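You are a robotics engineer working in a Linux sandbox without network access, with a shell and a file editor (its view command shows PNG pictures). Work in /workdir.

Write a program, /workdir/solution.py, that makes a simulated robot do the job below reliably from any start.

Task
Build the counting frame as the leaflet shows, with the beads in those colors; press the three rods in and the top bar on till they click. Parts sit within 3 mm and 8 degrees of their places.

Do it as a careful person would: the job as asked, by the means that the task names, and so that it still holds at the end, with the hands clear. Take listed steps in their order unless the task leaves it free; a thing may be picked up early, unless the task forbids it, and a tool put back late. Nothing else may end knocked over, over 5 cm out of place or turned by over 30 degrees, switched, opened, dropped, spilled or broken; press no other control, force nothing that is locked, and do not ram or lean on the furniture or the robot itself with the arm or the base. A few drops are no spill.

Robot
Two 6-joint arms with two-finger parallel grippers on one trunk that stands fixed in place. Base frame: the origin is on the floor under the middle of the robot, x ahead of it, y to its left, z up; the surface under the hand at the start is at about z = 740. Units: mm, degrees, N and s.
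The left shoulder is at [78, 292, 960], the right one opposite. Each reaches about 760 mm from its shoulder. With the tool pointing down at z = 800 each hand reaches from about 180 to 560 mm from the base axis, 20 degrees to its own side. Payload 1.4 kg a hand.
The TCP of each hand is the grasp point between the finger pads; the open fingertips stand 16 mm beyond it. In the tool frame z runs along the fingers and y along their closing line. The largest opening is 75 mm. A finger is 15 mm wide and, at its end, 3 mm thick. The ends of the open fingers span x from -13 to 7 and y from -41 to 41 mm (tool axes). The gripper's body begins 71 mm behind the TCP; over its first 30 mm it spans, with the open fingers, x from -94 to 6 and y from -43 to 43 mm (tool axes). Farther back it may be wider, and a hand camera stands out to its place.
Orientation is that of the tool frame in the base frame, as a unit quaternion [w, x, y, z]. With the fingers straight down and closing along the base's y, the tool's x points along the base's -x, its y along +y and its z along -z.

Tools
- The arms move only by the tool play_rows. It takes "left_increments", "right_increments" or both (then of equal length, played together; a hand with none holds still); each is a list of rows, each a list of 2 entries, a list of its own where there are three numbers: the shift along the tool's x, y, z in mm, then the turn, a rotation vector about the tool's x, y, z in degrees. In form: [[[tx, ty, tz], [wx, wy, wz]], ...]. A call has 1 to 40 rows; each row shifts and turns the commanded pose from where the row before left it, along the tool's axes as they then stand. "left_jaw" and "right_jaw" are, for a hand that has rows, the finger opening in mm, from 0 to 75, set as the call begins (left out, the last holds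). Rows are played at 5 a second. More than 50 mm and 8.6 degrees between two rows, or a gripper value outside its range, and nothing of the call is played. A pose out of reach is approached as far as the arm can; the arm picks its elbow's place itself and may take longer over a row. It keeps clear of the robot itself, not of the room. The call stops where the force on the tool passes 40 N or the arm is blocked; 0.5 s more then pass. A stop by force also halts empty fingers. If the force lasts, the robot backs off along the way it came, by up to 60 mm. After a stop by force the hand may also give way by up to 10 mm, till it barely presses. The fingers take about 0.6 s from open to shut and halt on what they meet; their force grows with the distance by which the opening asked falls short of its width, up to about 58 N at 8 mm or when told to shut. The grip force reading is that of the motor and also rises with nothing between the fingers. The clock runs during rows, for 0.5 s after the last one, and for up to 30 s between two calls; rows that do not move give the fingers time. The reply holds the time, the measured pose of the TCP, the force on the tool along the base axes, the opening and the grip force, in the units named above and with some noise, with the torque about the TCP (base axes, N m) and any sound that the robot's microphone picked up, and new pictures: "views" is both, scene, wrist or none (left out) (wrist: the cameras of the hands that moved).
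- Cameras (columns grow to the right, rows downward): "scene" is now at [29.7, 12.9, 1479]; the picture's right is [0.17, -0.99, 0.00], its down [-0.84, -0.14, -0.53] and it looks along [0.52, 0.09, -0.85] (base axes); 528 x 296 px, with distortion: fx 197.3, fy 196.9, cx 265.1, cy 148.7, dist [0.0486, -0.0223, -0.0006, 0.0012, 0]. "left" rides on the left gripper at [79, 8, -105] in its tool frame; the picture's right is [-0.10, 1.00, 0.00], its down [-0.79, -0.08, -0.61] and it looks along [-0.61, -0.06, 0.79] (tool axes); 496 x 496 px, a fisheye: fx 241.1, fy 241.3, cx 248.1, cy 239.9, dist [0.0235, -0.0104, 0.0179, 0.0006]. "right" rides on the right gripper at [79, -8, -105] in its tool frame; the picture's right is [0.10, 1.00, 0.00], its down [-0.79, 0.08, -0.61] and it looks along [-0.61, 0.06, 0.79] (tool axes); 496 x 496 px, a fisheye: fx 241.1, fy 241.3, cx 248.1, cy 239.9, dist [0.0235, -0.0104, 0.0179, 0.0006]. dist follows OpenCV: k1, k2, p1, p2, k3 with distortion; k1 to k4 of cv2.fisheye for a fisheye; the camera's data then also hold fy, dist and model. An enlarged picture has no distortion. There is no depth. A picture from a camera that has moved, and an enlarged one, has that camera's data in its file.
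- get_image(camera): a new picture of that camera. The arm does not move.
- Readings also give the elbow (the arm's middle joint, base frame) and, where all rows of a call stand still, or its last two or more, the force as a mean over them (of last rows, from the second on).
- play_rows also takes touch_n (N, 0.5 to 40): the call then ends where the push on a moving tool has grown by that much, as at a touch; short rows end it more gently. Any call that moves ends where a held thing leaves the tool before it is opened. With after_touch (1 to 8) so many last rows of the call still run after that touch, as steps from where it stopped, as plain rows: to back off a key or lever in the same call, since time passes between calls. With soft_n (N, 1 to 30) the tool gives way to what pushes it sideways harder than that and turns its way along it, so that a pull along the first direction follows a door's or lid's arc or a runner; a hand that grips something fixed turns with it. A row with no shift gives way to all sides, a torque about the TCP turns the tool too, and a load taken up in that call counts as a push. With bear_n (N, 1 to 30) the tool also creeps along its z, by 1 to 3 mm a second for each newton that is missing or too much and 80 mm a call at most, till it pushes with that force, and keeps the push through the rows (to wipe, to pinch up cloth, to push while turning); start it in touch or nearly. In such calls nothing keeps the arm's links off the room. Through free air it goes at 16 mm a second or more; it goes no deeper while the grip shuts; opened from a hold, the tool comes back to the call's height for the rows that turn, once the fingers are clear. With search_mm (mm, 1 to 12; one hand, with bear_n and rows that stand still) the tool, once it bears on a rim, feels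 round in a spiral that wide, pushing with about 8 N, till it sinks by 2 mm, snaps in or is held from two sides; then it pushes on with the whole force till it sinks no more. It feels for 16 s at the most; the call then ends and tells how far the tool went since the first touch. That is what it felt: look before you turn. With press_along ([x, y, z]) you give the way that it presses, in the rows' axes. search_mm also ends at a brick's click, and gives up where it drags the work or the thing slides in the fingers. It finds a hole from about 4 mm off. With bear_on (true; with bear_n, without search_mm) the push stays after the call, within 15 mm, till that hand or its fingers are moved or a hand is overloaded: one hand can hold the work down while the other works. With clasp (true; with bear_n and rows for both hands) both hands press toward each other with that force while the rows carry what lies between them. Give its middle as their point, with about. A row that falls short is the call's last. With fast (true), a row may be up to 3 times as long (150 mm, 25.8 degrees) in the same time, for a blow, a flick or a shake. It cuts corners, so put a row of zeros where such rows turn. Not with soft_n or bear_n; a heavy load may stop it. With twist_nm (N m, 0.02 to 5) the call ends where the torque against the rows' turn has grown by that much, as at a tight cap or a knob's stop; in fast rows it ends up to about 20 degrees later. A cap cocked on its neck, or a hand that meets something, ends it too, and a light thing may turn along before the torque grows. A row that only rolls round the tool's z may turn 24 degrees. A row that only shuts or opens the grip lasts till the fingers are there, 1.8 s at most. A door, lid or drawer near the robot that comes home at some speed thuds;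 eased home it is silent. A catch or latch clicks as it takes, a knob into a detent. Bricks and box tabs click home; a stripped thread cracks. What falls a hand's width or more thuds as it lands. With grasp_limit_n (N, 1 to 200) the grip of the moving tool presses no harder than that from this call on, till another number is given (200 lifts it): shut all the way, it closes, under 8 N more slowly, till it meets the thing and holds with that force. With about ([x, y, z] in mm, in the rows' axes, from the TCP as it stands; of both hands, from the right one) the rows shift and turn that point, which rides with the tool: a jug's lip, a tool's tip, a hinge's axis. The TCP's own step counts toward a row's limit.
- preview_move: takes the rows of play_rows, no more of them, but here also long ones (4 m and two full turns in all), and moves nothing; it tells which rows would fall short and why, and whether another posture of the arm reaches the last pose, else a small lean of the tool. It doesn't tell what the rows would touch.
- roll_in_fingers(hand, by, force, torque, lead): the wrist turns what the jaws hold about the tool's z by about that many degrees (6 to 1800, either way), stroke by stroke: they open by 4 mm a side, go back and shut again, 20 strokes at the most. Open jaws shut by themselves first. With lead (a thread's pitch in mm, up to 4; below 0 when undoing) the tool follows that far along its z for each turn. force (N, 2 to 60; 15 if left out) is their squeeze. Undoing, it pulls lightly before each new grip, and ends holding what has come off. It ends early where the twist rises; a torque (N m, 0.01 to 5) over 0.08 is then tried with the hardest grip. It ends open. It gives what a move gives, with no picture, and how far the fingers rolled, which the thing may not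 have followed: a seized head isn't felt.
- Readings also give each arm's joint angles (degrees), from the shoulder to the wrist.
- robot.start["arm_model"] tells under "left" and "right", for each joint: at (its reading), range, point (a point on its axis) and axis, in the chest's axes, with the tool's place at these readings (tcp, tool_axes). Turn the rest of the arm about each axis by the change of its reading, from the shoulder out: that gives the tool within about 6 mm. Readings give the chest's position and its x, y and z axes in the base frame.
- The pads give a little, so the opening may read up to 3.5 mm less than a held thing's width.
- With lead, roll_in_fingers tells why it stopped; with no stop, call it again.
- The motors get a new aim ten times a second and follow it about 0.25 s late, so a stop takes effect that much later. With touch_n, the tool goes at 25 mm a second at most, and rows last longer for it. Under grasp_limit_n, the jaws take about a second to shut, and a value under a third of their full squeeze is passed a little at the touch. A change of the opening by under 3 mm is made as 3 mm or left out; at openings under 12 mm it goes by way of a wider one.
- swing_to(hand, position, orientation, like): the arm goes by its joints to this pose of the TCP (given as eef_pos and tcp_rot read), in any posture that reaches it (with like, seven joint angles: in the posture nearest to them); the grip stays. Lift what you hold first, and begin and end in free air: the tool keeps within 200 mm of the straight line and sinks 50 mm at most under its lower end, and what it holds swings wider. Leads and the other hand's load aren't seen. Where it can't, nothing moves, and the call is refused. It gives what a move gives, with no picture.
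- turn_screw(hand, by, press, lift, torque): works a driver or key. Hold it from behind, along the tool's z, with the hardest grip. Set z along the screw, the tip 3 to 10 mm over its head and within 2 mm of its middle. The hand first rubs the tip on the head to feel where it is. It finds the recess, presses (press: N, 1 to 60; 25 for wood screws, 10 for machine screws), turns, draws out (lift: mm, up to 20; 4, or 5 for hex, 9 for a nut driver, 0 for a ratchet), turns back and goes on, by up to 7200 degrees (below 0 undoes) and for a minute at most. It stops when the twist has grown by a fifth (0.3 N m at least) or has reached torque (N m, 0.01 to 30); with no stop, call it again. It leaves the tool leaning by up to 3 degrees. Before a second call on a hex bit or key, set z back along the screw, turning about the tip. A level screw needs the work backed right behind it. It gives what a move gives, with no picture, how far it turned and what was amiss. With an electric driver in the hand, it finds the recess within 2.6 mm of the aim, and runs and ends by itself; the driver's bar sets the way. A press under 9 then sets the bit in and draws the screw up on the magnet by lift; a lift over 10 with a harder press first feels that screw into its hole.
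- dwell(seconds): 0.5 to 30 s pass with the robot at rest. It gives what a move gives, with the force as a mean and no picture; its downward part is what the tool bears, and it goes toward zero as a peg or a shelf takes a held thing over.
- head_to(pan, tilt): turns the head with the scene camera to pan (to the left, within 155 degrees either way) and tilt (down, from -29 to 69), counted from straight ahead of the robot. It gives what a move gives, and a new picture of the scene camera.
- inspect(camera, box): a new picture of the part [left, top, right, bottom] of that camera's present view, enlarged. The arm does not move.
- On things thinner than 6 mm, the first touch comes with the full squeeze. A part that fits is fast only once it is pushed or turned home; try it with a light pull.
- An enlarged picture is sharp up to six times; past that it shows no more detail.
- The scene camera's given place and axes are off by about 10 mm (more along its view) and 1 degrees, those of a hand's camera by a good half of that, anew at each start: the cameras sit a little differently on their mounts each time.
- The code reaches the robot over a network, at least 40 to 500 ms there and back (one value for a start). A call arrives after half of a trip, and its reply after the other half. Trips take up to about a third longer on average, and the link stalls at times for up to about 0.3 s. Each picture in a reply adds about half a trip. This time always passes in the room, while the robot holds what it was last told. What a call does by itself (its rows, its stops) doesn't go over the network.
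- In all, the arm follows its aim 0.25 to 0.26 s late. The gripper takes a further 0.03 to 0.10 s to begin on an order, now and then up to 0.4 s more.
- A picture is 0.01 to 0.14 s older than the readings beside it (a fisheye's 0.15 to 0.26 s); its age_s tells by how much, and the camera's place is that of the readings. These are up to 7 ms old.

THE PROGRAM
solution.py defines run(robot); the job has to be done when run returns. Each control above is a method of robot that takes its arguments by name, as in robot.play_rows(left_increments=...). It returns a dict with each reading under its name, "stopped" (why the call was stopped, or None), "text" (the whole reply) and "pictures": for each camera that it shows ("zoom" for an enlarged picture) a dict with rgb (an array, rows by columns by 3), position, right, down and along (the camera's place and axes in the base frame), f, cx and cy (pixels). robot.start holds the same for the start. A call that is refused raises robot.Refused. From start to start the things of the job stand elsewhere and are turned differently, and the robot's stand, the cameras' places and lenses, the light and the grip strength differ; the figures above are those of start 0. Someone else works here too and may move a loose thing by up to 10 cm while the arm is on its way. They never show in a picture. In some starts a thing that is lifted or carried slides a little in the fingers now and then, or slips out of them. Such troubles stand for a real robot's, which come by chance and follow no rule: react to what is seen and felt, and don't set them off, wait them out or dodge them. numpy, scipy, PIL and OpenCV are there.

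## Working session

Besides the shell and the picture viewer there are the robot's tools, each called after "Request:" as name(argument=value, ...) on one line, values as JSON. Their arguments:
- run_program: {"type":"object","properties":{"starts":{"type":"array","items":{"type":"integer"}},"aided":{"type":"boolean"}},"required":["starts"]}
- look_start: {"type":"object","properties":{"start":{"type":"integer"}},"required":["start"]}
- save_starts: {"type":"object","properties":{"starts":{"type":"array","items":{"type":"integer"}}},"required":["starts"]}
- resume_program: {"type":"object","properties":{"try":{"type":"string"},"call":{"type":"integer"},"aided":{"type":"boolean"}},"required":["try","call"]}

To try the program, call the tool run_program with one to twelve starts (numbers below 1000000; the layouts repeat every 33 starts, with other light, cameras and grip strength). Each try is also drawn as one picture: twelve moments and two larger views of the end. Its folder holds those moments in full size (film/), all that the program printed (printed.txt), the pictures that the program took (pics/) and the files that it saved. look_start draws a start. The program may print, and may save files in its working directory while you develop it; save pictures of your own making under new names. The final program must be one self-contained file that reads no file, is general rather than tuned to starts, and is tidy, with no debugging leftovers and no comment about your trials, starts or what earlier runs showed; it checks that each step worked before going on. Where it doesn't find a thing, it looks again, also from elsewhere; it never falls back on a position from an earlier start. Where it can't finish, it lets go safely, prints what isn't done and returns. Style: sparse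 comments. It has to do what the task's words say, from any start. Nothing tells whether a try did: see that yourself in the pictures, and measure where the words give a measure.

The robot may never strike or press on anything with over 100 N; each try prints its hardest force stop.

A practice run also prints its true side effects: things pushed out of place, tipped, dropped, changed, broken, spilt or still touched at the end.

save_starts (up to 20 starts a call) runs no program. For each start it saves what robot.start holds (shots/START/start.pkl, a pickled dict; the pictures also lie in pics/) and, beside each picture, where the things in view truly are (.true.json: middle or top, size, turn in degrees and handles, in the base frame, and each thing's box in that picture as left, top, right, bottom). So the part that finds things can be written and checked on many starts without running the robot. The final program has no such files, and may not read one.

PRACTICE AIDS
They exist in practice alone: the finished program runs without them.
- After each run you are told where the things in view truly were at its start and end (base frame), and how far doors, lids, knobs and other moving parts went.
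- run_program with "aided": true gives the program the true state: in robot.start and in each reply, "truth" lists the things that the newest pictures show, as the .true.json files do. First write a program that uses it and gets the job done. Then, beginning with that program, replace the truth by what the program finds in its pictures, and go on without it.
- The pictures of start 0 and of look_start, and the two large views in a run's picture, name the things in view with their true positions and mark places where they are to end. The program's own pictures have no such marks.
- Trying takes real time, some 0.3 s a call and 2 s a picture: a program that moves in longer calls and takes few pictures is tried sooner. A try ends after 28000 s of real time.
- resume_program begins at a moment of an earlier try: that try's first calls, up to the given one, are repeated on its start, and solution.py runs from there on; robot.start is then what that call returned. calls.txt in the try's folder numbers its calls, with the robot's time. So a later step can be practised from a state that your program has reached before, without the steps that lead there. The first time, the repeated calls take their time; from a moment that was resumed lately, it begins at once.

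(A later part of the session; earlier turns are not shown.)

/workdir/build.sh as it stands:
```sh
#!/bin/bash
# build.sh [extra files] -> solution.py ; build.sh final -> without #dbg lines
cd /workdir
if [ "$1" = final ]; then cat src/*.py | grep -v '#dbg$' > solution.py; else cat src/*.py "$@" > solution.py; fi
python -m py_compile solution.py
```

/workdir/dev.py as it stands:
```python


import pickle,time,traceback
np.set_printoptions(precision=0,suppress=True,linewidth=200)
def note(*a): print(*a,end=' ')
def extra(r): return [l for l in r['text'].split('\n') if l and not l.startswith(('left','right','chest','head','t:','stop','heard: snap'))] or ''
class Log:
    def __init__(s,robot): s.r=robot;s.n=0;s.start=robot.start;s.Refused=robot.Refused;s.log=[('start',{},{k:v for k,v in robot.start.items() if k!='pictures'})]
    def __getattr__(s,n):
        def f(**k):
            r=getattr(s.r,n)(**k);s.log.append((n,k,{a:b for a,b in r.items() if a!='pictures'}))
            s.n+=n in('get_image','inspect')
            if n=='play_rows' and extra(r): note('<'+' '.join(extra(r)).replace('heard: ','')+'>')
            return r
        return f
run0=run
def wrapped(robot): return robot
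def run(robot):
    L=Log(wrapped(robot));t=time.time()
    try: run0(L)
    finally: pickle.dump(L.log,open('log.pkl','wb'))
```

Request:
run_program(starts=[155,156,157,158,159,160,161,162,163,164,165,173])

```text
start 155: the program ran to its end; ended at 1028 s after 515 calls; force stops 0; side effects: none; picture: runs/035_start155/film.png
truly, at the start (base frame, mm): counting frame foot middle [499.0, -126.0, 816.0], turned -92.0 degrees; red bead middle [339.0, 86.0, 748.0], turned -161.0 degrees; red bead middle [442.0, 62.0, 748.0], turned -46.0 degrees; red bead middle [384.0, -327.0, 748.0], turned -138.0 degrees; red bead middle [308.0, 13.0, 748.0], turned -22.0 degrees; blue bead middle [282.0, 107.0, 748.0], turned -2.0 degrees; blue bead middle [455.0, -345.0, 748.0], turned 139.0 degrees; blue bead middle [582.0, -49.0, 748.0], turned -82.0 degrees; blue bead middle [250.0, -45.0, 748.0], turned -4.0 degrees; green bead middle [252.0, -294.0, 748.0], turned -53.0 degrees; green bead middle [367.0, -396.0, 748.0], turned 162.0 degrees; green bead middle [590.0, -183.0, 748.0], turned 132.0 degrees; green bead middle [247.0, -225.0, 748.0], turned 14.0 degrees; yellow bead middle [587.0, -258.0, 748.0], turned 52.0 degrees; yellow bead middle [568.0, 65.0, 748.0], turned 121.0 degrees; yellow bead middle [273.0, 174.0, 748.0], turned -108.0 degrees
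truly, at the end (base frame, mm): counting frame foot middle [499.0, -126.0, 816.0], turned -92.0 degrees; red bead middle [500.0, -84.0, 820.0], turned -173.0 degrees; red bead middle [500.0, -84.0, 788.0], turned -2.0 degrees; red bead middle [500.0, -83.0, 804.0], turned -44.0 degrees; red bead middle [500.0, -84.0, 772.0], turned 11.0 degrees; blue bead middle [499.0, -125.0, 788.0], turned 12.0 degrees; blue bead middle [499.0, -126.0, 772.0], turned -139.0 degrees; blue bead middle [498.0, -126.0, 804.0], turned -101.0 degrees; blue bead middle [498.0, -126.0, 820.0], turned -11.0 degrees; green bead middle [497.0, -168.0, 804.0], turned -142.0 degrees; green bead middle [497.0, -168.0, 772.0], turned -86.0 degrees; green bead middle [497.0, -168.0, 820.0], turned 167.0 degrees; green bead middle [497.0, -168.0, 788.0], turned -133.0 degrees; yellow bead middle [499.0, -126.0, 860.0], turned 104.0 degrees; yellow bead middle [496.0, -168.0, 860.0], turned 87.0 degrees; yellow bead middle [500.0, -84.0, 860.0], turned -115.0 degrees
The counting frame is built.

start 156: the program ran to its end; ended at 937 s after 474 calls; force stops 0; side effects: none; picture: runs/035_start156/film.png
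truly, at the start (base frame, mm): counting frame foot middle [463.0, 2.0, 816.0], turned -84.0 degrees; red bead middle [580.0, 168.0, 748.0], turned 106.0 degrees; red bead middle [507.0, 289.0, 748.0], turned -120.0 degrees; red bead middle [404.0, -196.0, 748.0], turned 174.0 degrees; red bead middle [462.0, 161.0, 748.0], turned 32.0 degrees; blue bead middle [241.0, 299.0, 748.0], turned 121.0 degrees; blue bead middle [315.0, -172.0, 748.0], turned 146.0 degrees; blue bead middle [303.0, 319.0, 748.0], turned 94.0 degrees; blue bead middle [383.0, 230.0, 748.0], turned -152.0 degrees; green bead middle [251.0, 110.0, 748.0], turned 94.0 degrees; green bead middle [289.0, -103.0, 748.0], turned 38.0 degrees; green bead middle [593.0, -111.0, 748.0], turned -98.0 degrees; green bead middle [367.0, -100.0, 748.0], turned 144.0 degrees; yellow bead middle [610.0, -254.0, 748.0], turned -5.0 degrees; yellow bead middle [249.0, 180.0, 748.0], turned -154.0 degrees; yellow bead middle [402.0, 155.0, 748.0], turned 170.0 degrees
truly, at the end (base frame, mm): counting frame foot middle [463.0, 2.0, 816.0], turned -85.0 degrees; red bead middle [459.0, 44.0, 804.0], turned 28.0 degrees; red bead middle [459.0, 44.0, 772.0], turned 160.0 degrees; red bead middle [459.0, 44.0, 820.0], turned -125.0 degrees; red bead middle [459.0, 44.0, 788.0], turned -51.0 degrees; blue bead middle [462.0, 2.0, 820.0], turned 41.0 degrees; blue bead middle [463.0, 2.0, 788.0], turned 119.0 degrees; blue bead middle [463.0, 3.0, 804.0], turned 94.0 degrees; blue bead middle [463.0, 2.0, 772.0], turned 148.0 degrees; green bead middle [466.0, -40.0, 772.0], turned 129.0 degrees; green bead middle [467.0, -39.0, 788.0], turned 78.0 degrees; green bead middle [467.0, -39.0, 820.0], turned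 -16.0 degrees; green bead middle [467.0, -39.0, 804.0], turned -125.0 degrees; yellow bead middle [459.0, 44.0, 860.0], turned 45.0 degrees; yellow bead middle [463.0, 2.0, 860.0], turned -174.0 degrees; yellow bead middle [467.0, -40.0, 860.0], turned 180.0 degrees
The counting frame is built.

start 157: the program ran to its end; ended at 1102 s after 479 calls; force stops 0; side effects: none; picture: runs/035_start157/film.png
truly, at the start (base frame, mm): counting frame foot middle [521.0, -56.0, 816.0], turned -104.0 degrees; red bead middle [401.0, 94.0, 748.0], turned 104.0 degrees; red bead middle [640.0, 106.0, 748.0], turned 79.0 degrees; red bead middle [350.0, -310.0, 748.0], turned 11.0 degrees; red bead middle [336.0, 299.0, 748.0], turned 94.0 degrees; blue bead middle [349.0, 240.0, 748.0], turned 98.0 degrees; blue bead middle [433.0, -209.0, 748.0], turned 158.0 degrees; blue bead middle [348.0, 153.0, 748.0], turned 103.0 degrees; blue bead middle [501.0, 167.0, 748.0], turned 152.0 degrees; green bead middle [637.0, -113.0, 748.0], turned 61.0 degrees; green bead middle [341.0, -230.0, 748.0], turned 64.0 degrees; green bead middle [303.0, -15.0, 748.0], turned 22.0 degrees; green bead middle [641.0, -15.0, 748.0], turned 125.0 degrees; yellow bead middle [435.0, -274.0, 748.0], turned 18.0 degrees; yellow bead middle [448.0, 239.0, 748.0], turned 22.0 degrees; yellow bead middle [460.0, 94.0, 748.0], turned 112.0 degrees
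truly, at the end (base frame, mm): counting frame foot middle [521.0, -55.0, 816.0], turned -104.0 degrees; red bead middle [530.0, -15.0, 772.0], turned 144.0 degrees; red bead middle [530.0, -15.0, 804.0], turned 83.0 degrees; red bead middle [531.0, -14.0, 788.0], turned -1.0 degrees; red bead middle [531.0, -15.0, 820.0], turned 76.0 degrees; blue bead middle [521.0, -55.0, 804.0], turned 107.0 degrees; blue bead middle [520.0, -56.0, 788.0], turned -142.0 degrees; blue bead middle [520.0, -55.0, 772.0], turned 123.0 degrees; blue bead middle [521.0, -56.0, 820.0], turned 152.0 degrees; green bead middle [511.0, -96.0, 804.0], turned 112.0 degrees; green bead middle [511.0, -96.0, 788.0], turned 152.0 degrees; green bead middle [510.0, -96.0, 772.0], turned 47.0 degrees; green bead middle [510.0, -96.0, 820.0], turned 136.0 degrees; yellow bead middle [530.0, -14.0, 860.0], turned 49.0 degrees; yellow bead middle [511.0, -96.0, 860.0], turned -54.0 degrees; yellow bead middle [521.0, -55.0, 860.0], turned 103.0 degrees
The counting frame is built.

start 158: the program ran to its end; ended at 987 s after 479 calls; force stops 0; side effects: none; picture: runs/035_start158/film.png
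truly, at the start (base frame, mm): counting frame foot middle [562.0, -22.0, 816.0], turned 165.0 degrees; red bead middle [550.0, 113.0, 748.0], turned -178.0 degrees; red bead middle [581.0, 177.0, 748.0], turned -47.0 degrees; red bead middle [506.0, -263.0, 748.0], turned 13.0 degrees; red bead middle [303.0, -29.0, 748.0], turned 96.0 degrees; blue bead middle [678.0, 291.0, 748.0], turned -77.0 degrees; blue bead middle [436.0, -260.0, 748.0], turned 174.0 degrees; blue bead middle [609.0, 118.0, 748.0], turned 7.0 degrees; blue bead middle [312.0, 268.0, 748.0], turned -142.0 degrees; green bead middle [399.0, -204.0, 748.0], turned -86.0 degrees; green bead middle [291.0, -161.0, 748.0], turned 98.0 degrees; green bead middle [641.0, -239.0, 748.0], turned -124.0 degrees; green bead middle [509.0, -138.0, 748.0], turned -121.0 degrees; yellow bead middle [338.0, -244.0, 748.0], turned -133.0 degrees; yellow bead middle [465.0, 216.0, 748.0], turned 86.0 degrees; yellow bead middle [428.0, 138.0, 748.0], turned 176.0 degrees
truly, at the end (base frame, mm): counting frame foot middle [562.0, -23.0, 816.0], turned 166.0 degrees; red bead middle [603.0, -34.0, 788.0], turned -138.0 degrees; red bead middle [603.0, -33.0, 820.0], turned -36.0 degrees; red bead middle [603.0, -33.0, 772.0], turned 63.0 degrees; red bead middle [603.0, -33.0, 804.0], turned 119.0 degrees; blue bead middle [563.0, -24.0, 788.0], turned -93.0 degrees; blue bead middle [563.0, -24.0, 820.0], turned 167.0 degrees; blue bead middle [562.0, -23.0, 772.0], turned 8.0 degrees; blue bead middle [562.0, -24.0, 804.0], turned 136.0 degrees; green bead middle [521.0, -13.0, 788.0], turned -39.0 degrees; green bead middle [521.0, -13.0, 772.0], turned 149.0 degrees; green bead middle [522.0,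 -13.0, 820.0], turned -141.0 degrees; green bead middle [522.0, -13.0, 804.0], turned -87.0 degrees; yellow bead middle [522.0, -13.0, 860.0], turned -85.0 degrees; yellow bead middle [562.0, -24.0, 860.0], turned 77.0 degrees; yellow bead middle [604.0, -33.0, 860.0], turned 137.0 degrees
The counting frame is built.

start 159: the program ran to its end; ended at 1019 s after 514 calls; force stops 0; side effects: none; picture: runs/035_start159/film.png
truly, at the start (base frame, mm): counting frame foot middle [552.0, 32.0, 816.0], turned 166.0 degrees; red bead middle [295.0, 89.0, 748.0], turned 43.0 degrees; red bead middle [296.0, 286.0, 748.0], turned -121.0 degrees; red bead middle [421.0, -237.0, 748.0], turned 165.0 degrees; red bead middle [394.0, 245.0, 748.0], turned -173.0 degrees; blue bead middle [534.0, 135.0, 748.0], turned 100.0 degrees; blue bead middle [363.0, -223.0, 748.0], turned 103.0 degrees; blue bead middle [302.0, 221.0, 748.0], turned 76.0 degrees; blue bead middle [641.0, 188.0, 748.0], turned 123.0 degrees; green bead middle [300.0, -187.0, 748.0], turned 61.0 degrees; green bead middle [297.0, -269.0, 748.0], turned -19.0 degrees; green bead middle [546.0, -343.0, 748.0], turned 124.0 degrees; green bead middle [288.0, -8.0, 748.0], turned -135.0 degrees; yellow bead middle [493.0, -277.0, 748.0], turned 137.0 degrees; yellow bead middle [287.0, -88.0, 748.0], turned 64.0 degrees; yellow bead middle [377.0, 168.0, 748.0], turned -174.0 degrees
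truly, at the end (base frame, mm): counting frame foot middle [553.0, 29.0, 816.0], turned 167.0 degrees; red bead middle [594.0, 20.0, 788.0], turned 47.0 degrees; red bead middle [594.0, 20.0, 772.0], turned -128.0 degrees; red bead middle [594.0, 19.0, 820.0], turned 176.0 degrees; red bead middle [593.0, 20.0, 804.0], turned 118.0 degrees; blue bead middle [552.0, 29.0, 772.0], turned 114.0 degrees; blue bead middle [553.0, 29.0, 804.0], turned 146.0 degrees; blue bead middle [553.0, 30.0, 820.0], turned 78.0 degrees; blue bead middle [553.0, 29.0, 788.0], turned 114.0 degrees; green bead middle [512.0, 39.0, 788.0], turned 109.0 degrees; green bead middle [512.0, 38.0, 804.0], turned 30.0 degrees; green bead middle [512.0, 39.0, 820.0], turned 127.0 degrees; green bead middle [512.0, 39.0, 772.0], turned -94.0 degrees; yellow bead middle [512.0, 39.0, 860.0], turned 138.0 degrees; yellow bead middle [594.0, 20.0, 860.0], turned 86.0 degrees; yellow bead middle [553.0, 29.0, 860.0], turned 147.0 degrees
The counting frame is built.

start 160: the program ran to its end; ended at 1024 s after 480 calls; force stops 0; side effects: none; picture: runs/035_start160/film.png
truly, at the start (base frame, mm): counting frame foot middle [473.0, -41.0, 816.0], turned -97.0 degrees; red bead middle [349.0, 184.0, 748.0], turned -102.0 degrees; red bead middle [501.0, 179.0, 748.0], turned 122.0 degrees; red bead middle [377.0, -260.0, 748.0], turned -95.0 degrees; red bead middle [297.0, 273.0, 748.0], turned -48.0 degrees; blue bead middle [423.0, 130.0, 748.0], turned 97.0 degrees; blue bead middle [318.0, -267.0, 748.0], turned 171.0 degrees; blue bead middle [250.0, 153.0, 748.0], turned 102.0 degrees; blue bead middle [573.0, -9.0, 748.0], turned -159.0 degrees;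 green bead middle [445.0, -292.0, 748.0], turned -112.0 degrees; green bead middle [300.0, -324.0, 748.0], turned -68.0 degrees; green bead middle [273.0, -201.0, 748.0], turned 35.0 degrees; green bead middle [222.0, -45.0, 748.0], turned -77.0 degrees; yellow bead middle [611.0, -293.0, 748.0], turned -179.0 degrees; yellow bead middle [228.0, 52.0, 748.0], turned 29.0 degrees; yellow bead middle [334.0, 81.0, 748.0], turned 64.0 degrees
truly, at the end (base frame, mm): counting frame foot middle [473.0, -41.0, 816.0], turned -97.0 degrees; red bead middle [478.0, 1.0, 804.0], turned -103.0 degrees; red bead middle [478.0, 1.0, 788.0], turned 39.0 degrees; red bead middle [478.0, 1.0, 772.0], turned -21.0 degrees; red bead middle [479.0, 1.0, 820.0], turned -49.0 degrees; blue bead middle [473.0, -40.0, 788.0], turned 124.0 degrees; blue bead middle [473.0, -41.0, 804.0], turned 149.0 degrees; blue bead middle [473.0, -41.0, 772.0], turned 111.0 degrees; blue bead middle [474.0, -41.0, 820.0], turned 125.0 degrees; green bead middle [469.0, -82.0, 772.0], turned -35.0 degrees; green bead middle [469.0, -83.0, 788.0], turned 49.0 degrees; green bead middle [469.0, -83.0, 804.0], turned 64.0 degrees; green bead middle [469.0, -82.0, 820.0], turned 141.0 degrees; yellow bead middle [473.0, -41.0, 860.0], turned -138.0 degrees; yellow bead middle [468.0, -83.0, 860.0], turned 79.0 degrees; yellow bead middle [479.0, 1.0, 860.0], turned 52.0 degrees
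The counting frame is built.

start 161: the program ran to its end; ended at 1069 s after 529 calls; force stops 0; side effects: none; picture: runs/035_start161/film.png
truly, at the start (base frame, mm): counting frame foot middle [585.0, 124.0, 816.0], turned -89.0 degrees; red bead middle [276.0, 60.0, 748.0], turned -68.0 degrees; red bead middle [478.0, 111.0, 748.0], turned 154.0 degrees; red bead middle [661.0, -307.0, 748.0], turned -74.0 degrees; red bead middle [402.0, -177.0, 748.0], turned -108.0 degrees; blue bead middle [489.0, 190.0, 748.0], turned -16.0 degrees; blue bead middle [392.0, -289.0, 748.0], turned 20.0 degrees; blue bead middle [537.0, -33.0, 748.0], turned -77.0 degrees; blue bead middle [360.0, 192.0, 748.0], turned 126.0 degrees; green bead middle [531.0, -107.0, 748.0], turned 104.0 degrees; green bead middle [451.0, -83.0, 748.0], turned -165.0 degrees; green bead middle [321.0, -225.0, 748.0], turned 149.0 degrees; green bead middle [609.0, -55.0, 748.0], turned -116.0 degrees; yellow bead middle [290.0, -13.0, 748.0], turned -112.0 degrees; yellow bead middle [351.0, 298.0, 748.0], turned 178.0 degrees; yellow bead middle [282.0, 203.0, 748.0], turned -71.0 degrees
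truly, at the end (base frame, mm): counting frame foot middle [562.0, 136.0, 816.0], turned -84.0 degrees; red bead middle [558.0, 178.0, 772.0], turned -77.0 degrees; red bead middle [557.0, 178.0, 804.0], turned 84.0 degrees; red bead middle [557.0, 178.0, 820.0], turned -19.0 degrees; red bead middle [558.0, 178.0, 788.0], turned -136.0 degrees; blue bead middle [562.0, 137.0, 804.0], turned -15.0 degrees; blue bead middle [562.0, 137.0, 820.0], turned 81.0 degrees; blue bead middle [562.0, 136.0, 772.0], turned -46.0 degrees; blue bead middle [562.0, 136.0, 788.0], turned 146.0 degrees; green bead middle [566.0, 95.0, 804.0], turned 141.0 degrees; green bead middle [566.0, 94.0, 788.0], turned -171.0 degrees; green bead middle [566.0, 95.0, 772.0], turned -150.0 degrees; green bead middle [566.0, 95.0, 820.0], turned -106.0 degrees; yellow bead middle [558.0, 178.0, 860.0], turned -112.0 degrees; yellow bead middle [562.0, 136.0, 860.0], turned 88.0 degrees; yellow bead middle [566.0, 94.0, 860.0], turned 180.0 degrees
The counting frame is built.

start 162: the program ran to its end; ended at 975 s after 493 calls; force stops 0; side effects: none; picture: runs/035_start162/film.png
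truly, at the start (base frame, mm): counting frame foot middle [499.0, 0.0, 816.0], turned -90.0 degrees; red bead middle [451.0, 285.0, 748.0], turned -119.0 degrees; red bead middle [502.0, 172.0, 748.0], turned -36.0 degrees; red bead middle [618.0, 19.0, 748.0], turned -32.0 degrees; red bead middle [346.0, 210.0, 748.0], turned 117.0 degrees; blue bead middle [293.0, 75.0, 748.0], turned 75.0 degrees; blue bead middle [445.0, -209.0, 748.0], turned -2.0 degrees; blue bead middle [609.0, 115.0, 748.0], turned 82.0 degrees; blue bead middle [562.0, 264.0, 748.0], turned 32.0 degrees; green bead middle [367.0, -162.0, 748.0], turned -23.0 degrees; green bead middle [364.0, -250.0, 748.0], turned -141.0 degrees; green bead middle [293.0, 0.0, 748.0], turned -164.0 degrees; green bead middle [633.0, -50.0, 748.0], turned 55.0 degrees; yellow bead middle [427.0, -267.0, 748.0], turned -21.0 degrees; yellow bead middle [347.0, 142.0, 748.0], turned 160.0 degrees; yellow bead middle [336.0, 354.0, 748.0], turned 164.0 degrees
truly, at the end (base frame, mm): counting frame foot middle [499.0, 0.0, 816.0], turned -90.0 degrees; red bead middle [498.0, 42.0, 772.0], turned 157.0 degrees; red bead middle [498.0, 42.0, 788.0], turned -113.0 degrees; red bead middle [498.0, 42.0, 820.0], turned -63.0 degrees; red bead middle [498.0, 42.0, 804.0], turned 76.0 degrees; blue bead middle [499.0, 0.0, 804.0], turned 105.0 degrees; blue bead middle [499.0, 0.0, 820.0], turned 45.0 degrees; blue bead middle [499.0, 0.0, 788.0], turned 15.0 degrees; blue bead middle [499.0, 0.0, 772.0], turned -50.0 degrees; green bead middle [499.0, -43.0, 788.0], turned 45.0 degrees; green bead middle [499.0, -42.0, 804.0], turned -95.0 degrees; green bead middle [499.0, -43.0, 772.0], turned -129.0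 degrees; green bead middle [499.0, -42.0, 820.0], turned 111.0 degrees; yellow bead middle [499.0, 0.0, 860.0], turned 15.0 degrees; yellow bead middle [499.0, 42.0, 860.0], turned 145.0 degrees; yellow bead middle [499.0, -42.0, 860.0], turned 41.0 degrees
The counting frame is built.

start 163: the program ran to its end; ended at 1843 s after 1097 calls; force stops 0; side effects: none; picture: runs/035_start163/film.png
truly, at the start (base frame, mm): counting frame foot middle [494.0, -144.0, 816.0], turned -88.0 degrees; red bead middle [392.0, 61.0, 748.0], turned -42.0 degrees; red bead middle [483.0, 38.0, 748.0], turned -37.0 degrees; red bead middle [391.0, -433.0, 748.0], turned -155.0 degrees; red bead middle [311.0, -114.0, 748.0], turned -59.0 degrees; blue bead middle [614.0, -21.0, 748.0], turned 120.0 degrees; blue bead middle [308.0, -358.0, 748.0], turned -177.0 degrees; blue bead middle [505.0, 128.0, 748.0], turned -76.0 degrees; blue bead middle [422.0, 124.0, 748.0], turned -17.0 degrees; green bead middle [436.0, -373.0, 748.0], turned -162.0 degrees; green bead middle [298.0, -191.0, 748.0], turned -54.0 degrees; green bead middle [448.0, -294.0, 748.0], turned 106.0 degrees; green bead middle [330.0, 58.0, 748.0], turned 75.0 degrees; yellow bead middle [606.0, -138.0, 748.0], turned 84.0 degrees; yellow bead middle [256.0, 74.0, 748.0], turned 50.0 degrees; yellow bead middle [307.0, 208.0, 748.0], turned -149.0 degrees
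truly, at the end (base frame, mm): counting frame foot middle [493.0, -145.0, 816.0], turned -88.0 degrees; red bead middle [492.0, -102.0, 788.0], turned 1.0 degrees; red bead middle [492.0, -102.0, 820.0], turned 11.0 degrees; red bead middle [491.0, -103.0, 772.0], turned -41.0 degrees; red bead middle [492.0, -102.0, 804.0], turned 5.0 degrees; blue bead middle [493.0, -144.0, 820.0], turned 127.0 degrees; blue bead middle [493.0, -145.0, 772.0], turned -59.0 degrees; blue bead middle [493.0, -144.0, 804.0], turned -118.0 degrees; blue bead middle [494.0, -145.0, 788.0], turned 20.0 degrees; green bead middle [494.0, -186.0, 788.0], turned -59.0 degrees; green bead middle [495.0, -187.0, 804.0], turned -5.0 degrees; green bead middle [495.0, -186.0, 820.0], turned -167.0 degrees; green bead middle [495.0, -186.0, 772.0], turned 112.0 degrees; yellow bead middle [606.0, -138.0, 748.0], turned 84.0 degrees; yellow bead middle [256.0, 74.0, 748.0], turned 50.0 degrees; yellow bead middle [307.0, 208.0, 748.0], turned -149.0 degrees
Not finished, as the beam part doesn't go on. Still to be fitted: beam, yellow, yellow, yellow, bar

start 164: the program ran to its end; ended at 995 s after 483 calls; force stops 0; side effects: none; picture: runs/035_start164/film.png
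truly, at the start (base frame, mm): counting frame foot middle [554.0, -88.0, 816.0], turned -135.0 degrees; red bead middle [339.0, 96.0, 748.0], turned 98.0 degrees; red bead middle [365.0, 160.0, 748.0], turned 12.0 degrees; red bead middle [642.0, -293.0, 748.0], turned 132.0 degrees; red bead middle [516.0, -284.0, 748.0], turned -102.0 degrees; blue bead middle [598.0, 155.0, 748.0], turned -175.0 degrees; blue bead middle [395.0, -292.0, 748.0], turned -105.0 degrees; blue bead middle [489.0, 165.0, 748.0], turned 96.0 degrees; blue bead middle [523.0, 66.0, 748.0], turned 85.0 degrees; green bead middle [279.0, -304.0, 748.0], turned 77.0 degrees; green bead middle [364.0, -360.0, 748.0], turned -95.0 degrees; green bead middle [718.0, -366.0, 748.0], turned 93.0 degrees; green bead middle [442.0, 92.0, 748.0], turned 81.0 degrees; yellow bead middle [294.0, -215.0, 748.0], turned 51.0 degrees; yellow bead middle [327.0, 35.0, 748.0], turned -4.0 degrees; yellow bead middle [293.0, -76.0, 748.0], turned -150.0 degrees
truly, at the end (base frame, mm): counting frame foot middle [554.0, -88.0, 816.0], turned -135.0 degrees; red bead middle [584.0, -59.0, 772.0], turned 146.0 degrees; red bead middle [584.0, -59.0, 788.0], turned -16.0 degrees; red bead middle [584.0, -58.0, 820.0], turned 153.0 degrees; red bead middle [584.0, -58.0, 804.0], turned -75.0 degrees; blue bead middle [554.0, -87.0, 820.0], turned 155.0 degrees; blue bead middle [554.0, -88.0, 772.0], turned -56.0 degrees; blue bead middle [553.0, -88.0, 804.0], turned 96.0 degrees; blue bead middle [553.0, -88.0, 788.0], turned 95.0 degrees; green bead middle [523.0, -117.0, 804.0], turned -135.0 degrees; green bead middle [524.0, -118.0, 772.0], turned -35.0 degrees; green bead middle [523.0, -117.0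, 820.0], turned 125.0 degrees; green bead middle [524.0, -117.0, 788.0], turned 81.0 degrees; yellow bead middle [525.0, -117.0, 860.0], turned -20.0 degrees; yellow bead middle [583.0, -58.0, 860.0], turned -44.0 degrees; yellow bead middle [554.0, -87.0, 860.0], turned -180.0 degrees
The counting frame is built.

start 165: the program ran to its end; ended at 964 s after 507 calls; force stops 0; side effects: none; picture: runs/035_start165/film.png
truly, at the start (base frame, mm): counting frame foot middle [554.0, -1.0, 816.0], turned -83.0 degrees; red bead middle [458.0, 247.0, 748.0], turned 142.0 degrees; red bead middle [476.0, 163.0, 748.0], turned 104.0 degrees; red bead middle [467.0, -234.0, 748.0], turned -144.0 degrees; red bead middle [539.0, 263.0, 748.0], turned -167.0 degrees; blue bead middle [348.0, 266.0, 748.0], turned 99.0 degrees; blue bead middle [368.0, -242.0, 748.0], turned 130.0 degrees; blue bead middle [395.0, 330.0, 748.0], turned 119.0 degrees; blue bead middle [355.0, 166.0, 748.0], turned 140.0 degrees; green bead middle [324.0, 17.0, 748.0], turned 152.0 degrees; green bead middle [415.0, -164.0, 748.0], turned 47.0 degrees; green bead middle [525.0, -238.0, 748.0], turned -179.0 degrees; green bead middle [340.0, -177.0, 748.0], turned 151.0 degrees; yellow bead middle [675.0, -56.0, 748.0], turned -36.0 degrees; yellow bead middle [338.0, 88.0, 748.0], turned -169.0 degrees; yellow bead middle [671.0, 173.0, 748.0], turned 24.0 degrees
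truly, at the end (base frame, mm): counting frame foot middle [554.0, -1.0, 816.0], turned -83.0 degrees; red bead middle [549.0, 40.0, 788.0], turned 84.0 degrees; red bead middle [549.0, 41.0, 804.0], turned 47.0 degrees; red bead middle [549.0, 41.0, 820.0], turned -143.0 degrees; red bead middle [549.0, 40.0, 772.0], turned 114.0 degrees; blue bead middle [554.0, -1.0, 788.0], turned 38.0 degrees; blue bead middle [554.0, -1.0, 804.0], turned -171.0 degrees; blue bead middle [554.0, -1.0, 820.0], turned 24.0 degrees; blue bead middle [554.0, 0.0, 772.0], turned 102.0 degrees; green bead middle [559.0, -43.0, 788.0], turned 97.0 degrees; green bead middle [559.0, -42.0, 804.0], turned 18.0 degrees; green bead middle [559.0, -43.0, 772.0], turned 173.0 degrees; green bead middle [560.0, -43.0, 820.0], turned 154.0 degrees; yellow bead middle [559.0, -42.0, 860.0], turned 8.0 degrees; yellow bead middle [549.0, 41.0, 860.0], turned 172.0 degrees; yellow bead middle [555.0, -1.0, 860.0], turned -16.0 degrees
The counting frame is built.

start 173: the program ran to its end; ended at 1202 s after 550 calls; force stops 0; side effects: none; picture: runs/035_start173/film.png
truly, at the start (base frame, mm): counting frame foot middle [570.0, -100.0, 816.0], turned -90.0 degrees; red bead middle [650.0, 147.0, 748.0], turned 50.0 degrees; red bead middle [429.0, 99.0, 748.0], turned 101.0 degrees; red bead middle [534.0, -320.0, 748.0], turned -49.0 degrees; red bead middle [492.0, 176.0, 748.0], turned -67.0 degrees; blue bead middle [554.0, 142.0, 748.0], turned -139.0 degrees; blue bead middle [341.0, -164.0, 748.0], turned -80.0 degrees; blue bead middle [350.0, 141.0, 748.0], turned 67.0 degrees; blue bead middle [540.0, 38.0, 748.0], turned 179.0 degrees; green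 bead middle [552.0, -383.0, 748.0], turned -91.0 degrees; green bead middle [470.0, -310.0, 748.0], turned -56.0 degrees; green bead middle [555.0, -245.0, 748.0], turned 110.0 degrees; yellow bead middle [339.0, -35.0, 748.0], turned -61.0 degrees; yellow bead middle [656.0, -44.0, 748.0], turned -41.0 degrees; yellow bead middle [609.0, 79.0, 748.0], turned 110.0 degrees; middle beam middle [469.0, -90.0, 746.0], turned -92.0 degrees
truly, at the end (base frame, mm): counting frame foot middle [558.0, -104.0, 816.0], turned -95.0 degrees; red bead middle [561.0, -62.0, 820.0], turned 61.0 degrees; red bead middle [561.0, -62.0, 788.0], turned 127.0 degrees; red bead middle [561.0, -62.0, 772.0], turned -39.0 degrees; red bead middle [561.0, -61.0, 804.0], turned -130.0 degrees; blue bead middle [557.0, -103.0, 804.0], turned 169.0 degrees; blue bead middle [558.0, -104.0, 788.0], turned -60.0 degrees; blue bead middle [557.0, -104.0, 772.0], turned 97.0 degrees; blue bead middle [558.0, -103.0, 820.0], turned -150.0 degrees; green bead middle [554.0, -146.0, 788.0], turned 12.0 degrees; green bead middle [554.0, -145.0, 820.0], turned 41.0 degrees; green bead middle [554.0, -146.0, 772.0], turned 36.0 degrees; green bead middle [554.0, -146.0, 804.0], turned 52.0 degrees; yellow bead middle [560.0, -62.0, 860.0], turned -49.0 degrees; yellow bead middle [558.0, -103.0, 860.0], turned -38.0 degrees; yellow bead middle [554.0, -145.0, 860.0], turned -179.0 degrees
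The counting frame is built.
```

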